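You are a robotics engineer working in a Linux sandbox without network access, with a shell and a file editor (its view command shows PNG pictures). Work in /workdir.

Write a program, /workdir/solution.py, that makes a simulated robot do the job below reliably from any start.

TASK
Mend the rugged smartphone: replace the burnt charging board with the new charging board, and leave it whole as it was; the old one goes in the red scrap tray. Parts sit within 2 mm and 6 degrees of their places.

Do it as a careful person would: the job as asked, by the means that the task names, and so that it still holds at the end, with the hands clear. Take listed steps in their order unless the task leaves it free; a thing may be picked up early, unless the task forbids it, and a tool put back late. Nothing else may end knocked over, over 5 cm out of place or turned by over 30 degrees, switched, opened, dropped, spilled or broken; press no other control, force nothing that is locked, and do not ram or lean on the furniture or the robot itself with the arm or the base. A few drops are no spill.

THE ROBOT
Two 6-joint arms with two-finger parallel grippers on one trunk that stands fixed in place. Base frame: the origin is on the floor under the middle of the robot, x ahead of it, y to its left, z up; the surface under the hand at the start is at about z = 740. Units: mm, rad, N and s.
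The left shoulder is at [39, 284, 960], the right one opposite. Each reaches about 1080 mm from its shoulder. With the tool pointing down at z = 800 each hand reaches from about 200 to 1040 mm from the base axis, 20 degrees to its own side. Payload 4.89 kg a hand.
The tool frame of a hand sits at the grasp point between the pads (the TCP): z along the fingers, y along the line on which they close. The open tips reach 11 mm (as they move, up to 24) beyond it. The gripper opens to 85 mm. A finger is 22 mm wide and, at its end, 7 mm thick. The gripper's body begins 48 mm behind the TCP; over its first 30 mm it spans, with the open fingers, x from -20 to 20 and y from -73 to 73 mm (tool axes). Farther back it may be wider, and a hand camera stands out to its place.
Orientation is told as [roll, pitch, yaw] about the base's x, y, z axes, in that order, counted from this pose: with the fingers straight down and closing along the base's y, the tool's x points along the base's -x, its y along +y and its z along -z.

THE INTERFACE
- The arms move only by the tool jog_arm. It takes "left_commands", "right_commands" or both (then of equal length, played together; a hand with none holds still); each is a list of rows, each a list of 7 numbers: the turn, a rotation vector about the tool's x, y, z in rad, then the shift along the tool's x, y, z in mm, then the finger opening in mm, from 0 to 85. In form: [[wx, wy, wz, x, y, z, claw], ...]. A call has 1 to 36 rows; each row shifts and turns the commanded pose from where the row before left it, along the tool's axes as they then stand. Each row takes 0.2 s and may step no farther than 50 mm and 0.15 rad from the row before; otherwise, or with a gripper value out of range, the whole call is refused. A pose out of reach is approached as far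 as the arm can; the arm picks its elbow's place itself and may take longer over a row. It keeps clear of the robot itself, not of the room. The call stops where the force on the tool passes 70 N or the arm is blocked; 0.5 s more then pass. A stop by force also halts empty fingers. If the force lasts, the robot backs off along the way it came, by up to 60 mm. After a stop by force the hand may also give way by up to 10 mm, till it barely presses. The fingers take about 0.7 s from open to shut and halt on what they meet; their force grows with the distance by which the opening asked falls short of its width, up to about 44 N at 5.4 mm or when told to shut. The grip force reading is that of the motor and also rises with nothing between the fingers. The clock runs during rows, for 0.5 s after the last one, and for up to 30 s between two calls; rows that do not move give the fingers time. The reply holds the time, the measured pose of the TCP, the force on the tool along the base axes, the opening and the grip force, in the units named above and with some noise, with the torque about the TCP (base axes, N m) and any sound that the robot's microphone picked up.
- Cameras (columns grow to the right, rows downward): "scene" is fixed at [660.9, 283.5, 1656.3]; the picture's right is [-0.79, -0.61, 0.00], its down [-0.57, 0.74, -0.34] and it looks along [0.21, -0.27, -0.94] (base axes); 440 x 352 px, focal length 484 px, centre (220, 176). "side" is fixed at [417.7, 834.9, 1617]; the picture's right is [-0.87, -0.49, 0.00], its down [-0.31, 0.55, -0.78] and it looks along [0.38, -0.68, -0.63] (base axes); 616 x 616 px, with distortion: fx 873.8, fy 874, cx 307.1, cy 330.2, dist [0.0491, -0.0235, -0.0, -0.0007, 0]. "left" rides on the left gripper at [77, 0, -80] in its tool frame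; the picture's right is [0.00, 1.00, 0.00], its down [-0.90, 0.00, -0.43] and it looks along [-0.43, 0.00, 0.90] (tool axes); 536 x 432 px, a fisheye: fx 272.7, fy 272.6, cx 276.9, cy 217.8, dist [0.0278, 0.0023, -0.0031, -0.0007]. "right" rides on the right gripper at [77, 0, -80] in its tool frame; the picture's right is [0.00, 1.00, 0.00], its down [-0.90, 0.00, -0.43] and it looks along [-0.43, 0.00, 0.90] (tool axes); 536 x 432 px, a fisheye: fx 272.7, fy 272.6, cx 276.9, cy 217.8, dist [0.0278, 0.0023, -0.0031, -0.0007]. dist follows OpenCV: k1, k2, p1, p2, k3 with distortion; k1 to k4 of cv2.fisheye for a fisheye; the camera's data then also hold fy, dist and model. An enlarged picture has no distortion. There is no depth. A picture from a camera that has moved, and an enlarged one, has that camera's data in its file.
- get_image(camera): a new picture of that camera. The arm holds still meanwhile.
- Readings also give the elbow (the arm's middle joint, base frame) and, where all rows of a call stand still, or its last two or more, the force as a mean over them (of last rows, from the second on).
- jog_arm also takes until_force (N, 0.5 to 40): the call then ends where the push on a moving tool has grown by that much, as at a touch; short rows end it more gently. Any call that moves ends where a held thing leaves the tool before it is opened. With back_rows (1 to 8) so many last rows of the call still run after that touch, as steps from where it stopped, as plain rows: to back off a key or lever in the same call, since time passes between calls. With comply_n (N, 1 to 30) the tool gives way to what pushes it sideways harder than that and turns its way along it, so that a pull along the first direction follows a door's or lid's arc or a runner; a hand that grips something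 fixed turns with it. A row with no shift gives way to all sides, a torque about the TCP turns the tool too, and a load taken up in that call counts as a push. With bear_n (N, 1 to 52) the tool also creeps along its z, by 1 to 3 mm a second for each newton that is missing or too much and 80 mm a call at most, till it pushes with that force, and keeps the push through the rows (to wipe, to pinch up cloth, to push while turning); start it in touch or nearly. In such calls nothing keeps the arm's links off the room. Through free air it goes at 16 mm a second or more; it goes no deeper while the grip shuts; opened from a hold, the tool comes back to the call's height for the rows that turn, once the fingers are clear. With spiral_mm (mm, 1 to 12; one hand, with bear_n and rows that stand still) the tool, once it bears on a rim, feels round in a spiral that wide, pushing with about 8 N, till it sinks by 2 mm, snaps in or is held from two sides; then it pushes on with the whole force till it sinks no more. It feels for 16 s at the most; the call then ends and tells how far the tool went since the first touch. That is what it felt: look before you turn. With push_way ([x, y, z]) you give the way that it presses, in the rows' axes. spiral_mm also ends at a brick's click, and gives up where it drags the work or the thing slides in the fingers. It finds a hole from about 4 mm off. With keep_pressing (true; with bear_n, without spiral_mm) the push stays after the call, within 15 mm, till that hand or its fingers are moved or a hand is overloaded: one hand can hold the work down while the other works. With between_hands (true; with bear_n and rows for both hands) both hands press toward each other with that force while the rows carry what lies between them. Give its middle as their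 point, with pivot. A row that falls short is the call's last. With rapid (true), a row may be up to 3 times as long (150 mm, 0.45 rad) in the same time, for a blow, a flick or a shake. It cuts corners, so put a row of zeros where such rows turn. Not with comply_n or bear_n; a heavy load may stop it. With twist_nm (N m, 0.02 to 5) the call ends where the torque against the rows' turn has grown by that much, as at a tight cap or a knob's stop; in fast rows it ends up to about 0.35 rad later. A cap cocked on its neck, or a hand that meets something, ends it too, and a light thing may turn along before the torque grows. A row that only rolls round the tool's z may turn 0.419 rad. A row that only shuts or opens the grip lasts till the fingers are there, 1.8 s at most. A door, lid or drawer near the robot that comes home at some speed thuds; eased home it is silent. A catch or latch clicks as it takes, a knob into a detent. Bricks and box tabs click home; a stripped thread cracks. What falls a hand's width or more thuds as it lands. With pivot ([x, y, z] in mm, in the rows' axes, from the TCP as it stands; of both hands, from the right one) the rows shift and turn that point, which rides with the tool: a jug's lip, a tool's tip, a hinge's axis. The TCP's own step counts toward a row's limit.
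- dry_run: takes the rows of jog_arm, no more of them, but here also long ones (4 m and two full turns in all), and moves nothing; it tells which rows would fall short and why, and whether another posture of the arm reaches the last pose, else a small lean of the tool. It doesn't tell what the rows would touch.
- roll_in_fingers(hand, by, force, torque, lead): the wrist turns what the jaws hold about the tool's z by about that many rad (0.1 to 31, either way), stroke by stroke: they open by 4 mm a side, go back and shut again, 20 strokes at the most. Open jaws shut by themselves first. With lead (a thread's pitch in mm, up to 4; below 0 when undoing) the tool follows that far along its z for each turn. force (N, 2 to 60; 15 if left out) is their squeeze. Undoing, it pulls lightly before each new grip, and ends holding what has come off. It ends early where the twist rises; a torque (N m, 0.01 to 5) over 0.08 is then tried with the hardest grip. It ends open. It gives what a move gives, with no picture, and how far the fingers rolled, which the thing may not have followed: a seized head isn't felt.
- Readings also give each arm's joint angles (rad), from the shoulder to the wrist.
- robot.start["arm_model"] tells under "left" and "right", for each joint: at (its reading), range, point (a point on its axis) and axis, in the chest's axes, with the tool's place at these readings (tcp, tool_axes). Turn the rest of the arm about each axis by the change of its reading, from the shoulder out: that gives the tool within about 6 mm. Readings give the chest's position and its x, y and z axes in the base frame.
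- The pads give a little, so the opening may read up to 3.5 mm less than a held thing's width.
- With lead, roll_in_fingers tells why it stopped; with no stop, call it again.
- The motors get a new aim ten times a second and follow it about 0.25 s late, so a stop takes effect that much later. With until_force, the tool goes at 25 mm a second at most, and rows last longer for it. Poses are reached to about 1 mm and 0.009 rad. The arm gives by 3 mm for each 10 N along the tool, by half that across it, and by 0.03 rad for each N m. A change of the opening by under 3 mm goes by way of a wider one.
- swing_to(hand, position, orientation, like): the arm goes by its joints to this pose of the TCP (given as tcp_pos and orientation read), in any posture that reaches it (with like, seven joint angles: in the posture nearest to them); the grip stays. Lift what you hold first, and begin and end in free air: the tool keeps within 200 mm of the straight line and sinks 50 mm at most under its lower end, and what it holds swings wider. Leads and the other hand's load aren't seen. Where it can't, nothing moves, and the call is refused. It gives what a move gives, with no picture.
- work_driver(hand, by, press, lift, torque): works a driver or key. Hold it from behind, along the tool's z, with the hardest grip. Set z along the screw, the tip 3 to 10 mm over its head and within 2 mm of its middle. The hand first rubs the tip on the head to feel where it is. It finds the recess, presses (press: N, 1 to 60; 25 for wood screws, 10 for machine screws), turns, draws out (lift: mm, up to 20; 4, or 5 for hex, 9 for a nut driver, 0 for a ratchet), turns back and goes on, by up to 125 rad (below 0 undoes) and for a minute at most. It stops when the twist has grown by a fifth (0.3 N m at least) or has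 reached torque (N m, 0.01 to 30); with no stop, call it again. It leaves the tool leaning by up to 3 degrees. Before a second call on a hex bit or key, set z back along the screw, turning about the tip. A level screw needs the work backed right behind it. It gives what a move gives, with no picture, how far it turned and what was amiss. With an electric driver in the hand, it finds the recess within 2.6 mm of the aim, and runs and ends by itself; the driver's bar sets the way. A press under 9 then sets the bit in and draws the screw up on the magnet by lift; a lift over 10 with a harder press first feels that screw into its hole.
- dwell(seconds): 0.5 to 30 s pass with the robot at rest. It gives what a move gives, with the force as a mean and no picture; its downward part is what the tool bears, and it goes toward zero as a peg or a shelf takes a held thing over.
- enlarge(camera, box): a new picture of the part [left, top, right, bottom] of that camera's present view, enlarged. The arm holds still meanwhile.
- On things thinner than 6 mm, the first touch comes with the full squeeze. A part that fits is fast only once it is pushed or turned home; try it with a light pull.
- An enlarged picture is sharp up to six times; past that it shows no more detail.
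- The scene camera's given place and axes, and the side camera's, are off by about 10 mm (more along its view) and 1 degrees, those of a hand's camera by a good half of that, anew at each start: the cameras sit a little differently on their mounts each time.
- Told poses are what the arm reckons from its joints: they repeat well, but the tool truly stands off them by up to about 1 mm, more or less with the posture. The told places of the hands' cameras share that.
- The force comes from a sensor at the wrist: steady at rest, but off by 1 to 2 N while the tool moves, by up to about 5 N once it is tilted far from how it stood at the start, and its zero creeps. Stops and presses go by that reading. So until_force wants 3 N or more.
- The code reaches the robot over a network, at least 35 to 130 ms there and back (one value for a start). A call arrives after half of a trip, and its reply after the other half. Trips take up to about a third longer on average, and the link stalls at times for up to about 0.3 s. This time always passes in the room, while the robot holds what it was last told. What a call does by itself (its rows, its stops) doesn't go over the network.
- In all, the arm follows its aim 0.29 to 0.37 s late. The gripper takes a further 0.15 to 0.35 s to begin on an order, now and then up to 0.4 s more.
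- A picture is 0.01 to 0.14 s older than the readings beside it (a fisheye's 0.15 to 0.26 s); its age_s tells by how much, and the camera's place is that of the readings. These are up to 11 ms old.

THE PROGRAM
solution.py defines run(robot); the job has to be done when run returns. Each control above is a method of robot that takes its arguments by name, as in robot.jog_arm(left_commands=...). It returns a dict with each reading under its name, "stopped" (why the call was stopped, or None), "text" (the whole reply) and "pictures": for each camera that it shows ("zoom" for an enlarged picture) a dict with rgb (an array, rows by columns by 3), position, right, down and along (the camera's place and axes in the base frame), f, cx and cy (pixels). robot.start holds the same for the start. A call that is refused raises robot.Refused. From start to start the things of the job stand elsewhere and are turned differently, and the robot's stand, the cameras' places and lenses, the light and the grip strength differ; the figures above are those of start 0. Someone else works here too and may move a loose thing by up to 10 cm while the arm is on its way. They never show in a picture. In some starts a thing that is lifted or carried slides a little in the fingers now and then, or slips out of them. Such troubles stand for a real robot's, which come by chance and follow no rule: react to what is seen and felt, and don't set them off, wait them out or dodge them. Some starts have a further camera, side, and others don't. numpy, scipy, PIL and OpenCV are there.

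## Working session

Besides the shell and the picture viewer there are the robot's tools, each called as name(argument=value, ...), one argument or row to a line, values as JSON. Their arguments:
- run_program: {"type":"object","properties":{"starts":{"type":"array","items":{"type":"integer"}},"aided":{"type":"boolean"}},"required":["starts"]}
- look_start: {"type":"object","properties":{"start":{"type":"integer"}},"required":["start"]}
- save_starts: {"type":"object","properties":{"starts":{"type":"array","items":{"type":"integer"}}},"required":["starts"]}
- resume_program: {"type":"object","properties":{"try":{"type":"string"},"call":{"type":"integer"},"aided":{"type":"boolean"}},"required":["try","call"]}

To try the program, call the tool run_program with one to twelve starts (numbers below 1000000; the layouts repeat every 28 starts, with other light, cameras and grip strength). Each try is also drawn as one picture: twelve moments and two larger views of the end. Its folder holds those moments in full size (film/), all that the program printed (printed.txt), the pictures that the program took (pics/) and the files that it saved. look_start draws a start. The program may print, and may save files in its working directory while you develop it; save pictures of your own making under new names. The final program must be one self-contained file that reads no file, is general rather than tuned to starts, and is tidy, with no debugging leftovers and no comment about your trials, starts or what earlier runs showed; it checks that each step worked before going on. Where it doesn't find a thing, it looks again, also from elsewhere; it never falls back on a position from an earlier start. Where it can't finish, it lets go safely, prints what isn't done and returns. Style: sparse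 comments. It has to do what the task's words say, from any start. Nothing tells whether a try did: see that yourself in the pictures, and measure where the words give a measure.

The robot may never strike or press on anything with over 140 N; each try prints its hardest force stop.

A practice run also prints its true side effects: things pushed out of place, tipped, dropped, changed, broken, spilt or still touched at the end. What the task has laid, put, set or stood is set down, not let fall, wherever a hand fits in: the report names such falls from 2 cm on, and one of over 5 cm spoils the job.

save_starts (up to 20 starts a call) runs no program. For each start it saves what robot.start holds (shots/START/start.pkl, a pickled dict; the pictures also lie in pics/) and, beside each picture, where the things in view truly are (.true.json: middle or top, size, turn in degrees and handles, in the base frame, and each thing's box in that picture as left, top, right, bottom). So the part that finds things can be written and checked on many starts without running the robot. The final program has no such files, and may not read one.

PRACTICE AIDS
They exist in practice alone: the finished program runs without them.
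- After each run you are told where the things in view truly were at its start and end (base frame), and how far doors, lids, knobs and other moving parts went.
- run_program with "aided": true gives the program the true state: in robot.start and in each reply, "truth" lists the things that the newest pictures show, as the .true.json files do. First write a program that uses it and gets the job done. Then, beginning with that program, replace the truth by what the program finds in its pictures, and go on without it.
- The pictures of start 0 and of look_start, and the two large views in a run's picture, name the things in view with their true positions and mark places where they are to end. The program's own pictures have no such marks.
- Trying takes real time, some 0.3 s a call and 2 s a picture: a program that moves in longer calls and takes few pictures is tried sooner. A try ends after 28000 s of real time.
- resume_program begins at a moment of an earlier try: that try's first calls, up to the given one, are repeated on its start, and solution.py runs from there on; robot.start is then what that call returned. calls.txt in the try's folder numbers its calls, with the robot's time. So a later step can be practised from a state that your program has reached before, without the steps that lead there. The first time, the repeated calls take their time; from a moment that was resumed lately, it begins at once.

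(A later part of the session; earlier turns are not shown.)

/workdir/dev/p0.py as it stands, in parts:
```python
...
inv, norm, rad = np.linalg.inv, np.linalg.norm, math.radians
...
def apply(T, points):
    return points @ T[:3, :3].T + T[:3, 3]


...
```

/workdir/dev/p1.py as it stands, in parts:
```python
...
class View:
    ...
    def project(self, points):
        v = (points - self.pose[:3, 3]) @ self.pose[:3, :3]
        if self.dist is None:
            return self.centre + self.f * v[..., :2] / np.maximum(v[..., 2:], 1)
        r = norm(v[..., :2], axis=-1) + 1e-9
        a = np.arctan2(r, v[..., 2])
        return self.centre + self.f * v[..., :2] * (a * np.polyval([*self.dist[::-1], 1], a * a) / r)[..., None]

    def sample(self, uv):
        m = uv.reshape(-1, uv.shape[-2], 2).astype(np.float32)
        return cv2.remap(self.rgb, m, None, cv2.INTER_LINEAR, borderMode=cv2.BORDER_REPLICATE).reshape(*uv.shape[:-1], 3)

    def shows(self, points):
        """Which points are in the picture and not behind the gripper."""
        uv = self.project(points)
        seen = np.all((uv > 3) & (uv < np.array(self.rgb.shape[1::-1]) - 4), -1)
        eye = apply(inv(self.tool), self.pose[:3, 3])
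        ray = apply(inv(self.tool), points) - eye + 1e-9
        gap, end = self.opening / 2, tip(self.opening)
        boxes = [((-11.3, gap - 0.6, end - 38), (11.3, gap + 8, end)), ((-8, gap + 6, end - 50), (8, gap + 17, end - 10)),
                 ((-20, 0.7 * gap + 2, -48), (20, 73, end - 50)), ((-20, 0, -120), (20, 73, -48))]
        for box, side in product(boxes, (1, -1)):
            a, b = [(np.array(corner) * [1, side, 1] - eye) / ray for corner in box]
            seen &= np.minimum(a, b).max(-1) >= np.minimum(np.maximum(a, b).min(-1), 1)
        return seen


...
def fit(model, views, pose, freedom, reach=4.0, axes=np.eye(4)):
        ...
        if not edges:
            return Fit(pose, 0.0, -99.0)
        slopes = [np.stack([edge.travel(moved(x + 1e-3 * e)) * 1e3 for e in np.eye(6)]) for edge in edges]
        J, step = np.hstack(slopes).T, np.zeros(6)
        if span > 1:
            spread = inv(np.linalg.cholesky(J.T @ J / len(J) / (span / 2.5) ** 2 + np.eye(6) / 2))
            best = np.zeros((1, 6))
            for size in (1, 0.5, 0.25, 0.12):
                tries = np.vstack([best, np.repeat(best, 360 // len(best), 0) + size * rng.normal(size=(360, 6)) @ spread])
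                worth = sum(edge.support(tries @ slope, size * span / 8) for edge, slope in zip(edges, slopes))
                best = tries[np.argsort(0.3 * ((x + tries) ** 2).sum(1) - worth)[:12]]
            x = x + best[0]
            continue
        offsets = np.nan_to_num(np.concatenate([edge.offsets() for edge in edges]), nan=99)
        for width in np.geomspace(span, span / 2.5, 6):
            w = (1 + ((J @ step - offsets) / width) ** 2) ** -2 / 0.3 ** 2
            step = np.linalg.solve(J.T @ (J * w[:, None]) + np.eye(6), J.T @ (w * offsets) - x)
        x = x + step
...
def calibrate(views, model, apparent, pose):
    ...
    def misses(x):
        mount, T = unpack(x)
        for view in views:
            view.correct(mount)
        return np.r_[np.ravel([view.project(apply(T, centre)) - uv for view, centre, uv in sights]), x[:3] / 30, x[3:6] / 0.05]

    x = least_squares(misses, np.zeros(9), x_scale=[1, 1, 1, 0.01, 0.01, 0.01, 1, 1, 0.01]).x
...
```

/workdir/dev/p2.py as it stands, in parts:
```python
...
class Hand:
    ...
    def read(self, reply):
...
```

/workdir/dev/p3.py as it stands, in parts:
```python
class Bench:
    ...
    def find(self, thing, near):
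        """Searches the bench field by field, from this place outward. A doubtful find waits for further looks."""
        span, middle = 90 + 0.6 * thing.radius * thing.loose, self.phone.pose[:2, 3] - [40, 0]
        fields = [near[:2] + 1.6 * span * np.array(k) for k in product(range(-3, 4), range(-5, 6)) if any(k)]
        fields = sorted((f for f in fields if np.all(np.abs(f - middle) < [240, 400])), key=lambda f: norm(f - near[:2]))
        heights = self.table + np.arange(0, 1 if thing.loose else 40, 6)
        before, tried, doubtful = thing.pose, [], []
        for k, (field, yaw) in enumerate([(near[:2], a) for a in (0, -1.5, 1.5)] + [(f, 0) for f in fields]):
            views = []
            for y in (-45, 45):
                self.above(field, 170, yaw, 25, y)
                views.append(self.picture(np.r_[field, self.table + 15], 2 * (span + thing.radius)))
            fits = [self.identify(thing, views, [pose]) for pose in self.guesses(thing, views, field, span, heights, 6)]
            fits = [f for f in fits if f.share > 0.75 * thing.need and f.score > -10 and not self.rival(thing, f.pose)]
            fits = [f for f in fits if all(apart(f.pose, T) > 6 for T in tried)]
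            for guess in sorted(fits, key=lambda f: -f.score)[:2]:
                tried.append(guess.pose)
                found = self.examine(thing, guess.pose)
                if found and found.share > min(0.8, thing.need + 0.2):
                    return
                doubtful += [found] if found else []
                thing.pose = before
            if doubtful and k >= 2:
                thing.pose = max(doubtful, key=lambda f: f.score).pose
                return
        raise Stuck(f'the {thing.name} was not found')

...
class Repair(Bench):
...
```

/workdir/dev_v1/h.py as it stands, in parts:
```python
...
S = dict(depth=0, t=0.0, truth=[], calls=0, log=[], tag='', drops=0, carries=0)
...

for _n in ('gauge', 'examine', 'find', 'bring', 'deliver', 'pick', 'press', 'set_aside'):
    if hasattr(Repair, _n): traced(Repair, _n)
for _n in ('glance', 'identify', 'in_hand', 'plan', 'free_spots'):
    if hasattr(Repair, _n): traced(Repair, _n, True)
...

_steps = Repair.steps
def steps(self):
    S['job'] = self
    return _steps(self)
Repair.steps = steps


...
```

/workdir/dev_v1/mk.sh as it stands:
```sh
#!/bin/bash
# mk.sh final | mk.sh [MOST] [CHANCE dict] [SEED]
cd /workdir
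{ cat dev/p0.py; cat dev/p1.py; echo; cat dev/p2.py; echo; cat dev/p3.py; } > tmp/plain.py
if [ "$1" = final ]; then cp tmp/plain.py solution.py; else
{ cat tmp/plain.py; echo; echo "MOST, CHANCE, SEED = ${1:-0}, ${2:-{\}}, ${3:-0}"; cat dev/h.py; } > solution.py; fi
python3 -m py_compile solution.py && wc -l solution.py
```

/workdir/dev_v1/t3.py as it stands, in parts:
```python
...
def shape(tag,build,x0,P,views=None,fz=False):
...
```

```bash
cd /workdir && python3 - <<'E'
import re
s=open('dev/h.py').read()
s=s.replace("""_steps = Repair.steps
def steps(self):
    S['job'] = self
    return _steps(self)
Repair.steps = steps
""","""_prepare = Repair.prepare
def prepare(self):
    S['job'] = self
    return _prepare(self)
Repair.prepare = prepare
""")
s=s.replace("'pick', 'press', 'set_aside'):","'pick', 'press', 'set_aside', 'nudge'):")
s=s.replace("('glance', 'identify', 'in_hand', 'plan', 'free_spots')","('glance', 'identify', 'in_hand', 'plan', 'free_spots', 'guesses')")
open('dev/h.py','w').write(s)

s=open('dev/p1.py').read()
s=s.replace("""        m = uv.reshape(-1, uv.shape[-2], 2).astype(np.float32)
        return cv2.remap(self.rgb, m, None, cv2.INTER_LINEAR, borderMode=cv2.BORDER_REPLICATE).reshape(*uv.shape[:-1], 3)
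""","""        m = uv.reshape(-1, uv.shape[-2], 2).astype(np.float32)
        rgb = cv2.remap(self.rgb, m, None, cv2.INTER_LINEAR, borderMode=cv2.BORDER_REPLICATE)
        return rgb.reshape(*uv.shape[:-1], 3)
""")
s=s.replace("""        boxes = [((-11.3, gap - 0.6, end - 38), (11.3, gap + 8, end)), ((-8, gap + 6, end - 50), (8, gap + 17, end - 10)),
                 ((-20, 0.7 * gap + 2, -48), (20, 73, end - 50)), ((-20, 0, -120), (20, 73, -48))]
""","""        boxes = [((-11.3, gap - 0.6, end - 38), (11.3, gap + 8, end)),
                 ((-8, gap + 6, end - 50), (8, gap + 17, end - 10)),
                 ((-20, 0.7 * gap + 2, -48), (20, 73, end - 50)),
                 ((-20, 0, -120), (20, 73, -48))]
""")
s=s.replace("""                tries = np.vstack([best, np.repeat(best, 360 // len(best), 0) + size * rng.normal(size=(360, 6)) @ spread])
""","""                scatter = size * rng.normal(size=(360, 6)) @ spread
                tries = np.vstack([best, np.repeat(best, 360 // len(best), 0) + scatter])
""")
s=s.replace("""        return np.r_[np.ravel([view.project(apply(T, centre)) - uv for view, centre, uv in sights]), x[:3] / 30, x[3:6] / 0.05]
""","""        pixels = [view.project(apply(T, centre)) - uv for view, centre, uv in sights]
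        return np.r_[np.ravel(pixels), x[:3] / 30, x[3:6] / 0.05]
""")
open('dev/p1.py','w').write(s)
s=open('dev/p3.py').read()
s=s.replace("""        fields = sorted((f for f in fields if np.all(np.abs(f - middle) < [240, 400])), key=lambda f: norm(f - near[:2]))
""","""        fields = [f for f in fields if np.all(np.abs(f - middle) < [240, 400])]
        fields.sort(key=lambda f: norm(f - near[:2]))
""")
open('dev/p3.py','w').write(s)
E
dev/mk.sh 0; awk 'length>120{print FILENAME": "FNR}' dev/p*.py; cat dev/odd.sh dev/drops.sh dev/u.py
```

```text
1302 solution.py
#!/bin/bash
# odd.sh RUNDIR : only the unusual lines
grep -v "fit F\|> pick\|> deliver\|< deliver\|< bring\|heard: pop\|heard: snap\| feel " $1/notes.txt | awk '/> bring/{b=$0; next} /< glance.*True/ && !/!!/{next} /< in_hand/ && !/!!/ {next} /< plan.*w[0-9]+ 1.00/{next} /< pick  G/{next} {if(b){print b; b=""} print}' | cut -c1-${2:-200}
#!/bin/bash
# one line per drop and per result of a search
grep "DROP\|held thing\|< examine\|< find\|x bring\|x find\|< plan\|< pick   \|> press" $1/notes.txt | grep -v "w[0-9]* 1.00" | awk '/DROP|held thing/{p=1} p' | sed 's/  */ /g; s/corner guard/guard/; s/charging //; s/cpu.*//' | cut -d' ' -f2,5- | cut -c1-${2:-150}
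import sys,pickle; sys.path.insert(0,'/workdir/dev')
from ds import *
exec(''.join(open(f'/workdir/dev/{f}.py').read() for f in ('p0','p1','p2','p3')))
np.set_printoptions(precision=2,suppress=True,linewidth=200)
def V(l): return View(l['pic'],l['T'],l['opening'],l['mount'])
def at(d,*calls): return [V(l) for l in d['log'] if int(l['tag'].split()[0]) in calls]
def draw(view,model,pose,k=2,reach=0.8,gain=1.5):
    im=cv2.resize(np.clip(view.rgb*gain,0,255).astype(np.uint8),None,fx=k,fy=k,interpolation=cv2.INTER_CUBIC)
    if pose is None: return im
    for b in model:
        uv=view.project(apply(pose,b.points)); h=cv2.convexHull(uv.astype(np.float32))[:,0]
        cv2.polylines(im,[np.round(((h+.5)*k-.5)*16).astype(np.int32)],True,(0,255,255),1,cv2.LINE_AA,4)
    for line in outlines(view,model,pose):
        e=Edge(view,pose,*line,reach); o=e.offsets()
        for q in (e.uv+e.n/(e.n**2).sum(1)[:,None]*o[:,None])[np.isfinite(o)]: cv2.circle(im,tuple(np.round(((q+.5)*k-.5)*16).astype(int)),24,(255,0,255),-1,cv2.LINE_AA,4)
    return im
def crop(view,model,pose,size,px=420,plain=False,**kw):
    c=view.project(pose[:3,3]); sc=view.f[0]/((pose[:3,3]-view.pose[:3,3])@view.pose[:3,2]); k=px/(size*sc)
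    im=draw(view,model,None if plain else pose,k,**kw); im=np.pad(im,((px,px),(px,px),(0,0))); u,v=(c*k+px/2).astype(int)
    return im[v:v+px,u:u+px]
def show(ims,n): 
    ims=list(ims)
    while len(ims)%n: ims.append(0*ims[0])
    save('/workdir/tmp/m.png',np.vstack([np.hstack(ims[i:i+n]) for i in range(0,len(ims),n)]))
def br(v): return '[%.1f %.1f %.1f|%.1f %.1f %.1f]' % (*v[:3, 3], *np.degrees(spin(v)))
def job(k=0):
    class R: start=pickle.load(open(f'/workdir/shots/{k}/start.pkl','rb'))
    return Repair(R)
```

run_program(
  starts=[0,7,21],
  aided=true,
)

```text
start 0: the program ran to its end; ended at 586 s after 361 calls; force stops 0; side effects: none; picture: runs/027_start0/film.png
truly, at the start (base frame, mm): charging board middle [736.0, -25.0, 753.0], turned -55.0 degrees; back cover middle [787.0, 100.0, 774.0], turned -90.0 degrees; rugged phone frame middle [787.0, 100.0, 763.0], turned -90.0 degrees; camera module middle [828.0, 112.0, 768.0], turned -90.0 degrees; corner guard middle [847.0, 123.0, 774.0], turned -90.0 degrees; corner guard middle [847.0, 77.0, 774.0], turned -90.0 degrees; corner guard middle [727.0, 123.0, 774.0], turned -90.0 degrees; corner guard middle [727.0, 77.0, 774.0], turned -90.0 degrees; red scrap tray top [912.0, -70.0, 744.0], turned -90.0 degrees; spares rest middle [736.0, -25.0, 745.0], turned -55.0 degrees; yellow lead middle [681.0, -467.0, 742.0]; pin block middle [822.0, -90.0, 745.0], turned -90.0 degrees; cover rest middle [747.0, 345.0, 745.0], turned -90.0 degrees; yellow small plug middle [799.0, -444.0, 744.0], turned -90.0 degrees; yellow wide plug middle [799.0, -492.0, 744.0], turned -90.0 degrees
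truly, at the end (base frame, mm): phone battery middle [781.0, 100.0, 761.0], turned -90.0 degrees; charging board middle [738.0, 100.0, 762.0], turned -91.0 degrees; back cover middle [787.0, 100.0, 774.0], turned -90.0 degrees; rugged phone frame middle [787.0, 100.0, 763.0], turned -90.0 degrees; main board middle [826.0, 100.0, 761.0], turned -90.0 degrees; camera module middle [828.0, 112.0, 768.0], turned -90.0 degrees; loudspeaker middle [734.0, 100.0, 766.0], turned -90.0 degrees; link cable middle [780.0, 95.0, 767.0], turned -90.0 degrees; corner guard middle [847.0, 123.0, 774.0], turned -90.0 degrees; corner guard middle [847.0, 77.0, 774.0], turned -90.0 degrees; corner guard middle [727.0, 123.0, 774.0], turned -90.0 degrees; corner guard middle [727.0, 77.0, 774.0], turned -90.0 degrees; burnt charging board middle [912.0, -71.0, 746.0], turned -89.0 degrees; red scrap tray top [912.0, -70.0, 744.0], turned -90.0 degrees; spares rest middle [736.0, -25.0, 745.0], turned -55.0 degrees; scrap tray middle [912.0, -70.0, 752.0], turned -90.0 degrees
Done: the new charging board is in, the phone is closed and the burnt board is in the scrap tray.
calls 361 t 586.3 cpu 25 drops 0

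start 7: the program ran to its end; ended at 811 s after 569 calls; force stops 0; side effects: none; picture: runs/027_start7/film.png
truly, at the start (base frame, mm): charging board middle [760.0, 60.0, 753.0], turned -91.0 degrees; back cover middle [787.0, 150.0, 774.0], turned -90.0 degrees; rugged phone frame middle [787.0, 150.0, 763.0], turned -90.0 degrees; camera module middle [828.0, 162.0, 768.0], turned -90.0 degrees; corner guard middle [847.0, 173.0, 774.0], turned -90.0 degrees; corner guard middle [847.0, 127.0, 774.0], turned -90.0 degrees; corner guard middle [727.0, 173.0, 774.0], turned -90.0 degrees; corner guard middle [727.0, 127.0, 774.0], turned -90.0 degrees; red scrap tray top [633.0, 151.0, 744.0], turned 5.0 degrees; cover rest middle [747.0, 395.0, 745.0], turned -90.0 degrees; pin block middle [822.0, -40.0, 745.0], turned -90.0 degrees; scrap tray middle [633.0, 151.0, 752.0], turned 5.0 degrees; spares rest middle [760.0, 60.0, 745.0], turned -91.0 degrees; yellow lead middle [681.0, -417.0, 742.0]; yellow small plug middle [799.0, -394.0, 744.0], turned -90.0 degrees; loan phone middle [926.0, -355.0, 773.0], turned -90.0 degrees
truly, at the end (base frame, mm): phone battery middle [781.0, 150.0, 761.0], turned -90.0 degrees; charging board middle [738.0, 150.0, 762.0], turned -90.0 degrees; back cover middle [787.0, 150.0, 774.0], turned -90.0 degrees; rugged phone frame middle [787.0, 150.0, 763.0], turned -90.0 degrees; main board middle [826.0, 150.0, 761.0], turned -90.0 degrees; camera module middle [828.0, 162.0, 768.0], turned -90.0 degrees; loudspeaker middle [734.0, 150.0, 766.0], turned -91.0 degrees; link cable middle [780.0, 145.0, 767.0], turned -90.0 degrees; corner guard middle [847.0, 173.0, 774.0], turned -90.0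 degrees; corner guard middle [847.0, 127.0, 774.0], turned -90.0 degrees; corner guard middle [727.0, 173.0, 774.0], turned -90.0 degrees; corner guard middle [727.0, 127.0, 774.0], turned -90.0 degrees; burnt charging board middle [633.0, 151.0, 746.0], turned -84.0 degrees; red scrap tray top [633.0, 151.0, 744.0], turned 5.0 degrees; spares rest middle [760.0, 60.0, 745.0], turned -91.0 degrees; pin block middle [822.0, -41.0, 745.0], turned -90.0 degrees
Done: the new charging board is in, the phone is closed and the burnt board is in the scrap tray.
calls 569 t 811.3 cpu 40 drops 0

start 21: the program ran to its end; ended at 622 s after 387 calls; force stops 0; side effects: none; picture: runs/027_start21/film.png
truly, at the start (base frame, mm): charging board middle [689.0, 102.0, 753.0], turned -78.0 degrees; back cover middle [837.0, 200.0, 774.0], turned -90.0 degrees; rugged phone frame middle [837.0, 200.0, 763.0], turned -90.0 degrees; camera module middle [878.0, 212.0, 768.0], turned -90.0 degrees; corner guard middle [897.0, 223.0, 774.0], turned -90.0 degrees; corner guard middle [897.0, 177.0, 774.0], turned -90.0 degrees; corner guard middle [777.0, 223.0, 774.0], turned -90.0 degrees; corner guard middle [777.0, 177.0, 774.0], turned -90.0 degrees; red scrap tray top [962.0, 30.0, 744.0], turned -90.0 degrees; yellow lead middle [731.0, -367.0, 742.0]; spares rest middle [689.0, 102.0, 745.0], turned -78.0 degrees; cover rest middle [797.0, 445.0, 745.0], turned -90.0 degrees
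truly, at the end (base frame, mm): phone battery middle [831.0, 200.0, 761.0], turned -90.0 degrees; charging board middle [788.0, 200.0, 762.0], turned -91.0 degrees; back cover middle [837.0, 200.0, 774.0], turned -90.0 degrees; rugged phone frame middle [837.0, 200.0, 763.0], turned -90.0 degrees; main board middle [876.0, 200.0, 761.0], turned -90.0 degrees; camera module middle [878.0, 212.0, 768.0], turned -90.0 degrees; loudspeaker middle [784.0, 200.0, 766.0], turned -91.0 degrees; link cable middle [830.0, 195.0, 767.0], turned -91.0 degrees; corner guard middle [897.0, 223.0, 774.0], turned -91.0 degrees; corner guard middle [897.0, 177.0, 774.0], turned -90.0 degrees; corner guard middle [777.0, 223.0, 774.0], turned -90.0 degrees; corner guard middle [777.0, 177.0, 774.0], turned -90.0 degrees; burnt charging board middle [962.0, 30.0, 746.0], turned -89.0 degrees; red scrap tray top [962.0, 30.0, 744.0], turned -90.0 degrees; scrap tray middle [962.0, 30.0, 752.0], turned -90.0 degrees; pin block middle [872.0, 9.0, 745.0], turned -90.0 degrees
Done: the new charging board is in, the phone is closed and the burnt board is in the scrap tray.
calls 387 t 621.9 cpu 36 drops 0
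```

```bash
cd /workdir && dev/odd.sh runs/027_start7 220 | head -120
```

```text
   3    6.9    8  > gauge [784.0 150.0 740.0|0 0 0]
  16   35.6   43  < gauge  True table 740.0 mount [ 1.41 -2.02 -8.58] [-0.02  0.04  0.26] [787.4 150.1 740.0|0 0 -0] err [0.4, 0.1, 0.0] true [787.0, 150.0, 763.0] yaw 0.0 tilt 0 (mine -0 0) cpu 1.0
  20   41.5   55  < guesses pin block ([821.0 -39.1 740.0|0 0 0] [821.0 -78.7 740.0|0 0 0] [821.0 0.5 740.0|0 0 0] [821.0 40.1 740.0|0 0 0])  cpu 4.8
  20   41.5   55  > examine pin block [821.0 -39.1 740.0|0 0 0]
  22   49.7   63    < guesses pin block ([821.0 -39.1 740.0|0 0 0])  
  22   49.7   63    < identify pin block F([822.2 -39.8 739.2|0 0 -0] sh0.97 sc75)  err [0.2, 0.2, -0.8] true [822.0, -40.0, 745.0] yaw 0.0 tilt 0 (mine -0 0) 
  22   49.7   63  < examine  F([822.2 -39.8 739.2|0 0 -0] sh0.97 sc75) [822.2 -39.8 739.2|0 0 -0] err [0.2, 0.2, -0.8] true [822.0, -40.0, 745.0] yaw 0.0 tilt 0 (mine -0 0) 
  22   49.7   63  < guesses scrap tray ([631.4 150.1 740.0|0 0 0] [671.4 150.1 740.0|0 0 0] [607.4 150.1 740.0|0 0 0] [679.4 174.1 740.0|0 0 47])  
  22   49.7   63  > examine scrap tray [631.4 150.1 740.0|0 0 0]
  24   53.1   67    < guesses scrap tray ([637.4 152.1 740.0|0 0 0])  
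  24   53.1   67    < identify scrap tray F([633.5 151.3 739.7|0 0 5] sh1.00 sc48)  err [0.5, 0.3, 0.0] true [633.0, 151.0, 744.0] yaw 95.0 tilt None (mine 5 0) 
  24   53.1   67  < examine  F([633.5 151.3 739.7|0 0 5] sh1.00 sc48) [633.5 151.3 739.7|0 0 5] err [0.5, 0.3, 0.0] true [633.0, 151.0, 744.0] yaw 95.0 tilt None (mine 5 0) 
  24   53.1   67  < guesses cover rest ([743.4 394.1 740.0|0 0 0] [751.4 362.1 740.0|0 0 174] [791.4 -21.9 740.0|0 0 174] [743.4 430.1 740.0|0 0 174])  
  24   53.1   67  > examine cover rest [743.4 394.1 740.0|0 0 0]
  26   56.2   71    < guesses cover rest ([741.4 392.1 740.0|0 0 0])  
  26   56.2   71    < identify cover rest F([747.2 395.3 739.1|0 0 -0] sh1.00 sc69)  err [0.2, 0.3, -0.4] true [747.0, 395.0, 745.0] yaw 0.0 tilt 0 (mine -0 0) 
  26   56.2   71  < examine  F([747.2 395.3 739.1|0 0 -0] sh1.00 sc69) [747.2 395.3 739.1|0 0 -0] err [0.2, 0.3, -0.4] true [747.0, 395.0, 745.0] yaw 0.0 tilt 0 (mine -0 0) 
  26   56.2   76  < guesses new charging board ([760.3 60.7 750.2|0 0 -3] [753.0 63.1 749.0|0 0 160] [759.1 71.3 750.9|0 0 12])  cpu 4.7
  26   56.2   76  > examine new charging board [760.3 60.7 750.2|0 0 -3]
  32   73.5   96    < guesses new charging board ([760.2 60.8 750.8|0 0 -2] [768.3 60.6 750.7|0 0 -1])  cpu 1.2
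  32   73.5  101    < identify new charging board F([760.1 60.8 750.8|-1 -1 -2] sh0.97 sc103)  err [0.1, 0.8, 0.3] true [760.0, 60.0, 753.0] yaw -1.0 tilt 0 (mine -2 1) cpu 5.8
  32   73.5  101  < examine  F([760.1 60.8 750.8|-1 -1 -2] sh0.97 sc103) [760.1 60.8 750.8|-1 -1 -2] err [0.1, 0.8, 0.3] true [760.0, 60.0, 753.0] yaw -1.0 tilt 0 (mine -2 1) cpu 7.2
  93  160.8  215  > bring corner guard 4 P(pin block)
 114  189.3  251    < glance pin block True [822.4 -44.5 739.2|0 0 -0] !!err [0.4, -4.5, -0.8] true [822.0, -40.0, 745.0] yaw 0.0 tilt 0 (mine -0 0) 
 132  211.6  281    < glance pin block True [822.2 -44.6 739.4|0 0 -0] !!err [0.2, -4.6, -0.6] true [822.0, -40.0, 745.0] yaw 0.0 tilt 0 (mine -0 0) 
 148  231.2  305    < glance pin block True [822.4 -44.5 739.3|0 0 -0] !!err [0.4, -4.5, -0.7] true [822.0, -40.0, 745.0] yaw 0.0 tilt 0 (mine -0 0) 
 167  254.0  334    < glance pin block True [822.4 -44.6 739.3|0 0 -0] !!err [0.4, -4.6, -0.7] true [822.0, -40.0, 745.0] yaw 0.0 tilt 0 (mine -0 0) 
 187  278.4  366    < glance pin block True [822.5 -44.8 739.4|0 0 -0] !!err [0.5, -3.8, -0.6] true [822.0, -41.0, 745.0] yaw 0.0 tilt 0 (mine -0 0) 
 193  288.0  375      . the held thing left the tool; the commanded pose is now the   [820.5, -105.1, 818.2] [0.1, 0.3, 0.4] 0.0
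 193  288.0  375      x deliver Upset()
 193  288.0  375    > set_aside corner guard 4
 193  288.0  375    < set_aside    
 193  288.0  375    > find corner guard 4 [821.7, -101.5, 769.1]
 197  293.7  384      < guesses corner guard 4 ([822.8 -99.9 748.7|0 0 2] [825.0 -18.6 746.1|0 0 79] [821.2 -98.8 754.7|0 0 -1] [815.7 -58.9 772.3|0 0 -5]..)  cpu 1.3
 197  293.7  385      < identify corner guard 4 F([822.8 -99.9 748.5|0 -1 2] sh0.99 sc54)  err [0.8, 0.1, -1.0] true [822.0, -100.0, 751.0] yaw 1.0 tilt 0 (mine 2 1) cpu 1.0
 197  293.7  386      < identify corner guard 4 F([823.8 -19.8 748.2|-0 -1 91] sh0.98 sc23)  err [0.8, 1.2, -1.3] true [823.0, -21.0, 751.0] yaw 1.0 tilt 0 (mine 91 1) cpu 1.0
 197  293.7  387      < identify corner guard 4 F([822.8 -99.9 748.5|0 -1 2] sh0.99 sc54)  err [0.8, 0.1, -1.0] true [822.0, -100.0, 751.0] yaw 1.0 tilt 0 (mine 2 1) cpu 1.0
 197  293.7  388      < identify corner guard 4 F([822.4 -59.8 748.3|-1 1 90] sh0.98 sc25)  err [1.4, 0.3, -1.2] true [821.0, -60.0, 751.0] yaw 0.0 tilt 0 (mine 90 1) cpu 1.0
 197  293.7  389      < identify corner guard 4 F([822.8 -99.9 748.5|0 -1 2] sh0.99 sc54)  err [0.8, 0.1, -1.0] true [822.0, -100.0, 751.0] yaw 1.0 tilt 0 (mine 2 1) 
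 197  293.7  390      < identify corner guard 4 F([823.8 -19.8 748.2|-0 -1 91] sh0.97 sc23)  err [0.8, 1.2, -1.3] true [823.0, -21.0, 751.0] yaw 1.0 tilt 0 (mine 91 1) 
 197  293.7  390      > examine corner guard 4 [822.8 -99.9 748.5|0 -1 2]
 203  313.6  411        < guesses corner guard 4 ([822.2 -100.0 749.3|0 0 1])  
 203  313.6  415        < identify corner guard 4 F([822.3 -100.1 749.3|-2 0 1] sh1.00 sc79)  err [0.3, -0.0, -0.2] true [822.0, -100.0, 751.0] yaw 1.0 tilt 0 (mine 1 2) cpu 3.2
 203  313.6  415      < examine  F([822.3 -100.1 749.3|-2 0 1] sh1.00 sc79) [822.3 -100.1 749.3|-2 0 1] err [0.3, -0.0, -0.2] true [822.0, -100.0, 751.0] yaw 1.0 tilt 0 (mine 1 2) cpu 3.5
 203  313.6  415    < find   [822.3 -100.1 749.3|-2 0 1] err [0.3, -0.0, -0.2] true [822.0, -100.0, 751.0] yaw 1.0 tilt 0 (mine 1 2) cpu 11.0
 219  339.6  448    < glance pin block True [822.4 -44.7 739.4|0 0 -0] !!err [0.4, -3.7, -0.6] true [822.0, -41.0, 745.0] yaw 0.0 tilt 0 (mine -0 0) 
 239  364.5  481    < glance pin block True [822.4 -45.0 739.3|0 0 -0] !!err [0.4, -4.0, -0.7] true [822.0, -41.0, 745.0] yaw 0.0 tilt 0 (mine -0 0) 
 256  384.9  506    < glance pin block True [822.6 -45.1 739.2|0 0 -0] !!err [0.6, -4.1, -0.8] true [822.0, -41.0, 745.0] yaw 0.0 tilt 0 (mine -0 0) 
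 282  416.0  543    < glance pin block True [822.4 -45.1 739.5|0 0 -0] !!err [0.4, -4.1, -0.5] true [822.0, -41.0, 745.0] yaw 0.0 tilt 0 (mine -0 0) 
 292  428.8  558      < glance pin block False [822.4 -45.1 739.5|0 0 -0] !!err [0.4, -4.1, -0.5] true [822.0, -41.0, 745.0] yaw 0.0 tilt 0 (mine -0 0) 
 292  428.8  558      > examine pin block [822.4 -45.1 739.5|0 0 -0]
 294  431.4  562        < guesses pin block ([817.6 -45.1 740.0|0 0 0])  
 294  431.4  562        < identify pin block F([822.6 -40.3 739.0|0 0 -0] sh0.71 sc55)  err [0.6, 0.7, -1.0] true [822.0, -41.0, 745.0] yaw 0.0 tilt 0 (mine -0 0) 
 294  431.4  562      < examine  F([822.6 -40.3 739.0|0 0 -0] sh0.71 sc55) [822.6 -40.3 739.0|0 0 -0] err [0.6, 0.7, -1.0] true [822.0, -41.0, 745.0] yaw 0.0 tilt 0 (mine -0 0) 
 305  444.1  579    < glance pin block False [822.8 -40.2 739.2|0 0 -0] err [0.8, 0.8, -0.8] true [822.0, -41.0, 745.0] yaw 0.0 tilt 0 (mine -0 0) 
 305  444.1  579    > examine pin block [822.8 -40.2 739.2|0 0 -0]
 307  447.2  584      < guesses pin block ([816.8 -36.6 740.0|0 0 0])  
 307  447.2  584      < identify pin block F([822.5 -40.5 739.1|0 0 -0] sh0.63 sc47)  err [0.5, 0.5, -0.9] true [822.0, -41.0, 745.0] yaw 0.0 tilt 0 (mine -0 0) 
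 307  447.2  584    < examine  F([822.5 -40.5 739.1|0 0 -0] sh0.63 sc47) [822.5 -40.5 739.1|0 0 -0] err [0.5, 0.5, -0.9] true [822.0, -41.0, 745.0] yaw 0.0 tilt 0 (mine -0 0) 
 307  447.2  584  > bring back cover P(cover rest)
 330  480.2  629  < free_spots link cable ([827.4 274.1 0.0|0 0 0] [776.4 271.1 0.0|0 0 0] [725.4 271.1 0.0|0 0 0])  
 330  480.2  629  > bring link cable P(mat)
 354  514.0  705  < free_spots loudspeaker ([749.4 253.1 0.0|0 0 0] [704.4 52.1 0.0|0 0 0] [698.4 253.1 0.0|0 0 0])  
```

```bash
cd /workdir && dev/odd.sh runs/027_start0 220 | head -50; echo; dev/odd.sh runs/027_start21 220 | head -60; for s in 0 7 21; do grep "fit F" -A1 runs/027_start$s/notes.txt | grep -B1 "< glance" | grep -o "sh[0-9.]*\|< glance [a-z ]*[0-9]* *[TF]" | paste - - | tr '\n' ';' | sed 's/< glance //g; s/corner //g; s/charging //g'; echo; done
```

```text
   3    5.1    6  > gauge [784.0 96.0 740.0|0 0 0]
  16   35.1   42  < gauge  True table 740.2 mount [-1.62  0.93 -4.82] [-0.23 -0.12 -0.12] [787.0 99.4 740.2|0 0 -0] err [0.0, -0.6, 0.0] true [787.0, 100.0, 763.0] yaw 0.0 tilt 0 (mine -0 0) cpu 1.1
  20   41.6   56  < guesses pin block ([820.6 -91.0 740.2|0 0 0] [821.8 -50.2 740.2|0 0 0] [819.4 -130.6 740.2|0 0 0] [819.4 -10.6 740.2|0 0 2])  cpu 4.7
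  20   41.6   56  > examine pin block [820.6 -91.0 740.2|0 0 0]
  22   49.9   64    < guesses pin block ([820.6 -91.0 740.2|0 0 0])  
  22   49.9   64    < identify pin block F([821.8 -90.6 739.6|0 0 -0] sh0.90 sc73)  err [-0.2, -0.6, -0.4] true [822.0, -90.0, 745.0] yaw 0.0 tilt 0 (mine -0 0) 
  22   49.9   64  < examine  F([821.8 -90.6 739.6|0 0 -0] sh0.90 sc73) [821.8 -90.6 739.6|0 0 -0] err [-0.2, -0.6, -0.4] true [822.0, -90.0, 745.0] yaw 0.0 tilt 0 (mine -0 0) 
  22   49.9   64  < guesses scrap tray ([919.0 -76.6 740.2|0 0 86] [915.0 -48.6 740.2|0 0 94] [915.0 -108.6 740.2|0 0 86] [907.0 -20.6 740.2|0 0 110])  
  22   49.9   64  > examine scrap tray [919.0 -76.6 740.2|0 0 86]
  24   52.8   67    < guesses scrap tray ([921.0 -70.6 740.2|0 0 94] [917.0 -94.6 740.2|0 0 86])  
  24   52.8   67    < identify scrap tray F([912.0 -70.7 739.6|0 0 90] sh0.96 sc41)  err [0.0, -0.7, 0.0] true [912.0, -70.0, 744.0] yaw 0.0 tilt None (mine 90 0) 
  24   52.8   67  < examine  F([912.0 -70.7 739.6|0 0 90] sh0.96 sc41) [912.0 -70.7 739.6|0 0 90] err [0.0, -0.7, 0.0] true [912.0, -70.0, 744.0] yaw 0.0 tilt None (mine 90 0) 
  24   52.8   67  < guesses cover rest ([743.0 343.4 740.2|0 0 0] [931.0 -84.6 740.2|0 0 0] [871.0 -72.6 740.2|0 0 90] [795.0 -88.6 740.2|0 0 6])  
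  24   52.8   67  > examine cover rest [743.0 343.4 740.2|0 0 0]
  26   57.0   72    < guesses cover rest ([741.0 341.4 740.2|0 0 0])  
  26   57.0   72    < identify cover rest F([747.2 344.5 739.3|0 0 -0] sh1.00 sc69)  err [0.2, -0.5, -0.2] true [747.0, 345.0, 745.0] yaw 0.0 tilt 0 (mine -0 0) 
  26   57.0   72  < examine  F([747.2 344.5 739.3|0 0 -0] sh1.00 sc69) [747.2 344.5 739.3|0 0 -0] err [0.2, -0.5, -0.2] true [747.0, 345.0, 745.0] yaw 0.0 tilt 0 (mine -0 0) 
  26   57.0   77  < guesses new charging board ([735.2 -24.9 752.7|0 0 37] [812.9 -144.0 748.4|0 0 1])  cpu 4.4
  26   57.0   77  > examine new charging board [735.2 -24.9 752.7|0 0 37]
  32   74.7   97    < guesses new charging board ([735.6 -25.2 751.1|0 0 35] [728.7 -15.2 751.4|0 0 35])  cpu 1.4
  32   74.7  103    < identify new charging board F([735.6 -25.2 751.1|1 0 35] sh0.99 sc96)  err [-0.4, -0.2, 0.6] true [736.0, -25.0, 753.0] yaw 35.0 tilt 0 (mine 35 1) cpu 5.8
  32   74.7  103  < examine  F([735.6 -25.2 751.1|1 0 35] sh0.99 sc96) [735.6 -25.2 751.1|1 0 35] err [-0.4, -0.2, 0.6] true [736.0, -25.0, 753.0] yaw 35.0 tilt 0 (mine 35 1) cpu 7.3
 113  201.7  261  > bring back cover P(cover rest)
 136  237.6  304  < free_spots link cable ([827.0 220.4 0.0|0 0 0] [776.0 217.4 0.0|0 0 0] [725.0 217.4 0.0|0 0 0])  
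 136  237.6  304  > bring link cable P(mat)
 160  275.3  349  < free_spots loudspeaker ([749.0 199.4 0.0|0 0 0] [776.0 7.4 0.0|0 0 0] [698.0 199.4 0.0|0 0 0])  

   7   13.2   16  > gauge [838.0 203.0 740.0|0 0 0]
  20   42.7   53  < gauge  True table 740.1 mount [ 3.48 -3.3  -2.61] [ 0.18 -0.22 -0.4 ] [837.0 199.4 740.1|0 0 -0] err [0.0, -0.6, 0.0] true [837.0, 200.0, 763.0] yaw 0.0 tilt 0 (mine -0 0) cpu 1.0
  24   48.8   66  < guesses pin block ([870.6 10.2 740.1|0 0 0] [870.6 49.8 740.1|0 0 0] [870.6 -29.4 740.1|0 0 0] [870.6 89.4 740.1|0 0 0])  cpu 4.8
  24   48.8   66  > examine pin block [870.6 10.2 740.1|0 0 0]
  26   57.0   74    < guesses pin block ([871.8 9.0 740.1|0 0 0])  
  26   57.0   74    < identify pin block F([872.1 9.4 739.8|0 0 -0] sh0.97 sc85)  err [0.1, -0.6, -0.2] true [872.0, 10.0, 745.0] yaw 0.0 tilt 0 (mine -0 0) 
  26   57.0   74  < examine  F([872.1 9.4 739.8|0 0 -0] sh0.97 sc85) [872.1 9.4 739.8|0 0 -0] err [0.1, -0.6, -0.2] true [872.0, 10.0, 745.0] yaw 0.0 tilt 0 (mine -0 0) 
  26   57.0   75  < guesses scrap tray ([969.0 27.4 740.1|0 0 86] [965.0 67.4 740.1|0 0 94] [937.0 31.4 740.1|0 0 78] [965.0 -16.6 740.1|0 0 86])  
  26   57.0   75  > examine scrap tray [969.0 27.4 740.1|0 0 86]
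  28   59.7   78    < guesses scrap tray ([971.0 29.4 740.1|0 0 86])  
  28   59.7   78    < identify scrap tray F([962.5 29.2 739.7|0 0 90] sh0.94 sc40)  err [0.5, -0.8, 0.0] true [962.0, 30.0, 744.0] yaw 0.0 tilt None (mine 90 0) 
  28   59.7   78  < examine  F([962.5 29.2 739.7|0 0 90] sh0.94 sc40) [962.5 29.2 739.7|0 0 90] err [0.5, -0.8, 0.0] true [962.0, 30.0, 744.0] yaw 0.0 tilt None (mine 90 0) 
  28   59.7   78  < guesses cover rest ([793.0 443.4 740.1|0 0 0] [981.0 19.4 740.1|0 0 0] [921.0 27.4 740.1|0 0 90] [905.0 -4.6 740.1|0 0 6])  
  28   59.7   78  > examine cover rest [793.0 443.4 740.1|0 0 0]
  30   63.8   84    < guesses cover rest ([791.0 441.4 740.1|0 0 0])  
  30   63.8   84    < identify cover rest F([797.4 444.3 739.4|0 0 -0] sh0.98 sc68)  err [0.4, -0.7, -0.1] true [797.0, 445.0, 745.0] yaw 0.0 tilt 0 (mine -0 0) 
  30   63.8   84  < examine  F([797.4 444.3 739.4|0 0 -0] sh0.98 sc68) [797.4 444.3 739.4|0 0 -0] err [0.4, -0.7, -0.1] true [797.0, 445.0, 745.0] yaw 0.0 tilt 0 (mine -0 0) 
  30   63.8   88  < guesses new charging board ([688.5 101.2 749.8|0 0 11] [763.9 206.7 750.4|0 0 0])  cpu 4.4
  30   63.8   88  > examine new charging board [688.5 101.2 749.8|0 0 11]
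  36   81.0  108    < guesses new charging board ([688.5 101.0 751.1|0 0 12] [675.9 94.6 751.4|0 0 -57])  cpu 1.2
  36   81.0  114    < identify new charging board F([688.5 101.0 751.1|-1 1 12] sh0.91 sc80)  err [-0.5, -0.9, 0.6] true [689.0, 102.0, 753.0] yaw 12.0 tilt 0 (mine 12 2) cpu 5.7
  36   81.0  114  < examine  F([688.5 101.0 751.1|-1 1 12] sh0.91 sc80) [688.5 101.0 751.1|-1 1 12] err [-0.5, -0.9, 0.6] true [689.0, 102.0, 753.0] yaw 12.0 tilt 0 (mine 12 2) cpu 7.0
 104  179.2  239  > bring corner guard 4 P(pin block)
 123  206.5  275    < glance pin block False [871.8 9.8 739.8|0 0 -0] err [-0.2, -0.2, -0.2] true [872.0, 10.0, 745.0] yaw 0.0 tilt 0 (mine -0 0) 
 123  206.5  275    > examine pin block [871.8 9.8 739.8|0 0 -0]
 125  209.9  280      < guesses pin block ([867.0 6.2 740.1|0 0 0])  
 125  209.9  280      < identify pin block F([872.4 9.6 739.7|0 0 0] sh0.63 sc48)  err [0.4, -0.4, -0.3] true [872.0, 10.0, 745.0] yaw 0.0 tilt 0 (mine 0 0) 
 125  209.9  280    < examine  F([872.4 9.6 739.7|0 0 0] sh0.63 sc48) [872.4 9.6 739.7|0 0 0] err [0.4, -0.4, -0.3] true [872.0, 10.0, 745.0] yaw 0.0 tilt 0 (mine 0 0) 
 125  209.9  280  > bring back cover P(cover rest)
 150  247.1  324  < free_spots link cable ([790.0 77.4 0.0|0 0 0] [886.0 323.4 0.0|0 0 0] [835.0 317.4 0.0|0 0 0])  
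 150  247.1  324  > bring link cable P(mat)
 175  284.3  368  < free_spots loudspeaker ([844.0 302.4 0.0|0 0 0] [790.0 302.4 0.0|0 0 0] [895.0 299.4 0.0|0 0 0])  
 333  516.2  650  > bring corner guard 2 P(phone)
 353  544.7  711    > examine corner guard 2 [897.9 223.1 772.2|0 0 -0]
 359  558.5  729      < guesses corner guard 2 ([897.5 223.0 773.1|0 0 -0] [905.4 223.2 759.1|0 0 45])  
 359  558.5  733      < identify corner guard 2 F([897.5 223.0 773.1|1 -1 -0] sh1.00 sc79)  err [0.5, -0.0, -0.4] true [897.0, 223.0, 775.0] yaw -1.0 tilt 0 (mine -0 1) cpu 4.6
 359  558.5  733    < examine  F([897.5 223.0 773.1|1 -1 -0] sh1.00 sc79) [897.5 223.0 773.1|1 -1 -0] err [0.5, -0.0, -0.4] true [897.0, 223.0, 775.0] yaw -1.0 tilt 0 (mine -0 1) cpu 5.1
 359  558.5  733    > press corner guard 2
 362  573.2  748    < press    
 362  573.2  748    > examine corner guard 2 [897.5 223.0 773.1|1 -1 -0]
 368  586.7  763      < guesses corner guard 2 ([897.3 222.5 772.0|0 0 -0] [892.8 223.4 787.9|0 0 35])  
 368  586.7  768      < identify corner guard 2 F([897.3 222.5 772.0|0 -0 -1] sh0.99 sc85)  err [0.3, -0.5, -0.5] true [897.0, 223.0, 774.0] yaw -1.0 tilt 0 (mine -1 0) cpu 4.6
 368  586.7  768    < examine  F([897.3 222.5 772.0|0 -0 -1] sh0.99 sc85) [897.3 222.5 772.0|0 -0 -1] err [0.3, -0.5, -0.5] true [897.0, 223.0, 774.0] yaw -1.0 tilt 0 (mine -1 0) cpu 5.1
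sh1.00	guard 1 T;sh0.91	pin block T;sh1.00	guard 1 T;sh0.78	pin block T;sh1.00	guard 2 T;sh0.79	pin block T;sh1.00	guard 2 T;sh0.73	pin block T;sh1.00	guard 3 T;sh0.74	pin block T;sh1.00	guard 3 T;sh0.70	pin block T;sh1.00	guard 4 T;sh0.68	pin block T;sh0.98	guard 4 T;sh0.63	pin block T;sh0.91	back cover T;sh0.62	cover rest T;sh1.00	back cover T;sh0.58	cover rest T;sh0.98	link cable T;sh1.00	link cable T;sh0.88	loudspeaker T;sh1.00	loudspeaker T;sh0.86	burnt board T;sh0.73	scrap tray T;sh0.92	burnt board T;sh0.85	scrap tray T;sh0.99	new board T;sh0.94	new board T;sh1.00	loudspeaker T;sh0.99	loudspeaker T;sh1.00	link cable T;sh0.99	link cable T;sh0.94	back cover T;sh0.93	back cover T;sh0.98	guard 4 T;sh1.00	guard 4 T;sh1.00	guard 3 T;sh1.00	guard 3 T;sh1.00	guard 2 T;sh1.00	guard 2 T;sh1.00	guard 1 T;sh1.00	guard 1 T;
sh1.00	guard 1 T;sh0.94	pin block T;sh1.00	guard 1 T;sh0.84	pin block T;sh1.00	guard 2 T;sh0.83	pin block T;sh1.00	guard 2 T;sh0.78	pin block T;sh1.00	guard 3 T;sh0.77	pin block T;sh1.00	guard 3 T;sh0.69	pin block T;sh1.00	guard 4 T;sh0.69	pin block T;sh1.00	guard 4 T;sh0.60	pin block T;sh0.72	pin block T;sh1.00	guard 4 T;sh0.61	pin block T;sh0.69	pin block T;sh1.00	guard 4 T;sh0.60	pin block T;sh0.71	pin block T;sh1.00	guard 4 T;sh0.60	pin block T;sh0.70	pin block T;sh1.00	guard 4 T;sh0.59	pin block T;sh0.68	pin block T;sh1.00	guard 4 T;sh0.60	pin block T;sh0.68	pin block T;sh1.00	guard 4 T;sh0.59	pin block T;sh0.71	pin block T;sh1.00	guard 4 T;sh0.61	pin block T;sh0.70	pin block T;sh1.00	guard 4 T;sh0.60	pin block T;sh0.70	pin block F;sh0.70	pin block T;sh1.00	guard 4 T;sh0.60	pin block F;sh0.99	back cover T;sh0.62	cover rest T;sh0.97	back cover T;sh0.61	cover rest T;sh0.98	link cable T;sh1.00	link cable T;sh0.89	loudspeaker T;sh1.00	loudspeaker T;sh0.84	burnt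 board T;sh0.90	scrap tray T;sh1.00	burnt board T;sh0.88	scrap tray T;sh0.99	new board T;sh0.97	new board T;sh1.00	loudspeaker T;sh0.99	loudspeaker T;sh1.00	link cable T;sh0.98	link cable T;sh0.95	back cover T;sh0.98	back cover T;sh1.00	guard 4 T;sh1.00	guard 4 T;sh1.00	guard 3 T;sh1.00	guard 3 T;sh1.00	guard 2 T;sh1.00	guard 2 T;sh1.00	guard 1 T;sh1.00	guard 1 T;
sh1.00	guard 1 T;sh0.98	pin block T;sh1.00	guard 1 T;sh0.89	pin block T;sh1.00	guard 2 T;sh0.83	pin block T;sh1.00	guard 2 T;sh0.79	pin block T;sh1.00	guard 3 T;sh0.72	pin block T;sh1.00	guard 3 T;sh0.66	pin block T;sh1.00	guard 4 T;sh0.71	pin block T;sh1.00	guard 4 T;sh0.38	pin block F;sh0.96	back cover T;sh0.63	cover rest T;sh0.98	back cover T;sh0.61	cover rest T;sh0.98	link cable T;sh1.00	link cable T;sh0.88	loudspeaker T;sh1.00	loudspeaker T;sh0.83	burnt board T;sh0.75	scrap tray T;sh0.94	burnt board T;sh0.88	scrap tray T;sh0.99	new board T;sh0.97	new board T;sh1.00	loudspeaker T;sh0.99	loudspeaker T;sh1.00	link cable T;sh0.98	link cable T;sh0.95	back cover T;sh0.99	back cover T;sh1.00	guard 4 T;sh1.00	guard 4 T;sh1.00	guard 3 T;sh1.00	guard 3 T;sh1.00	guard 2 T;sh1.00	guard 2 T;sh1.00	guard 1 T;sh1.00	guard 1 T;
```

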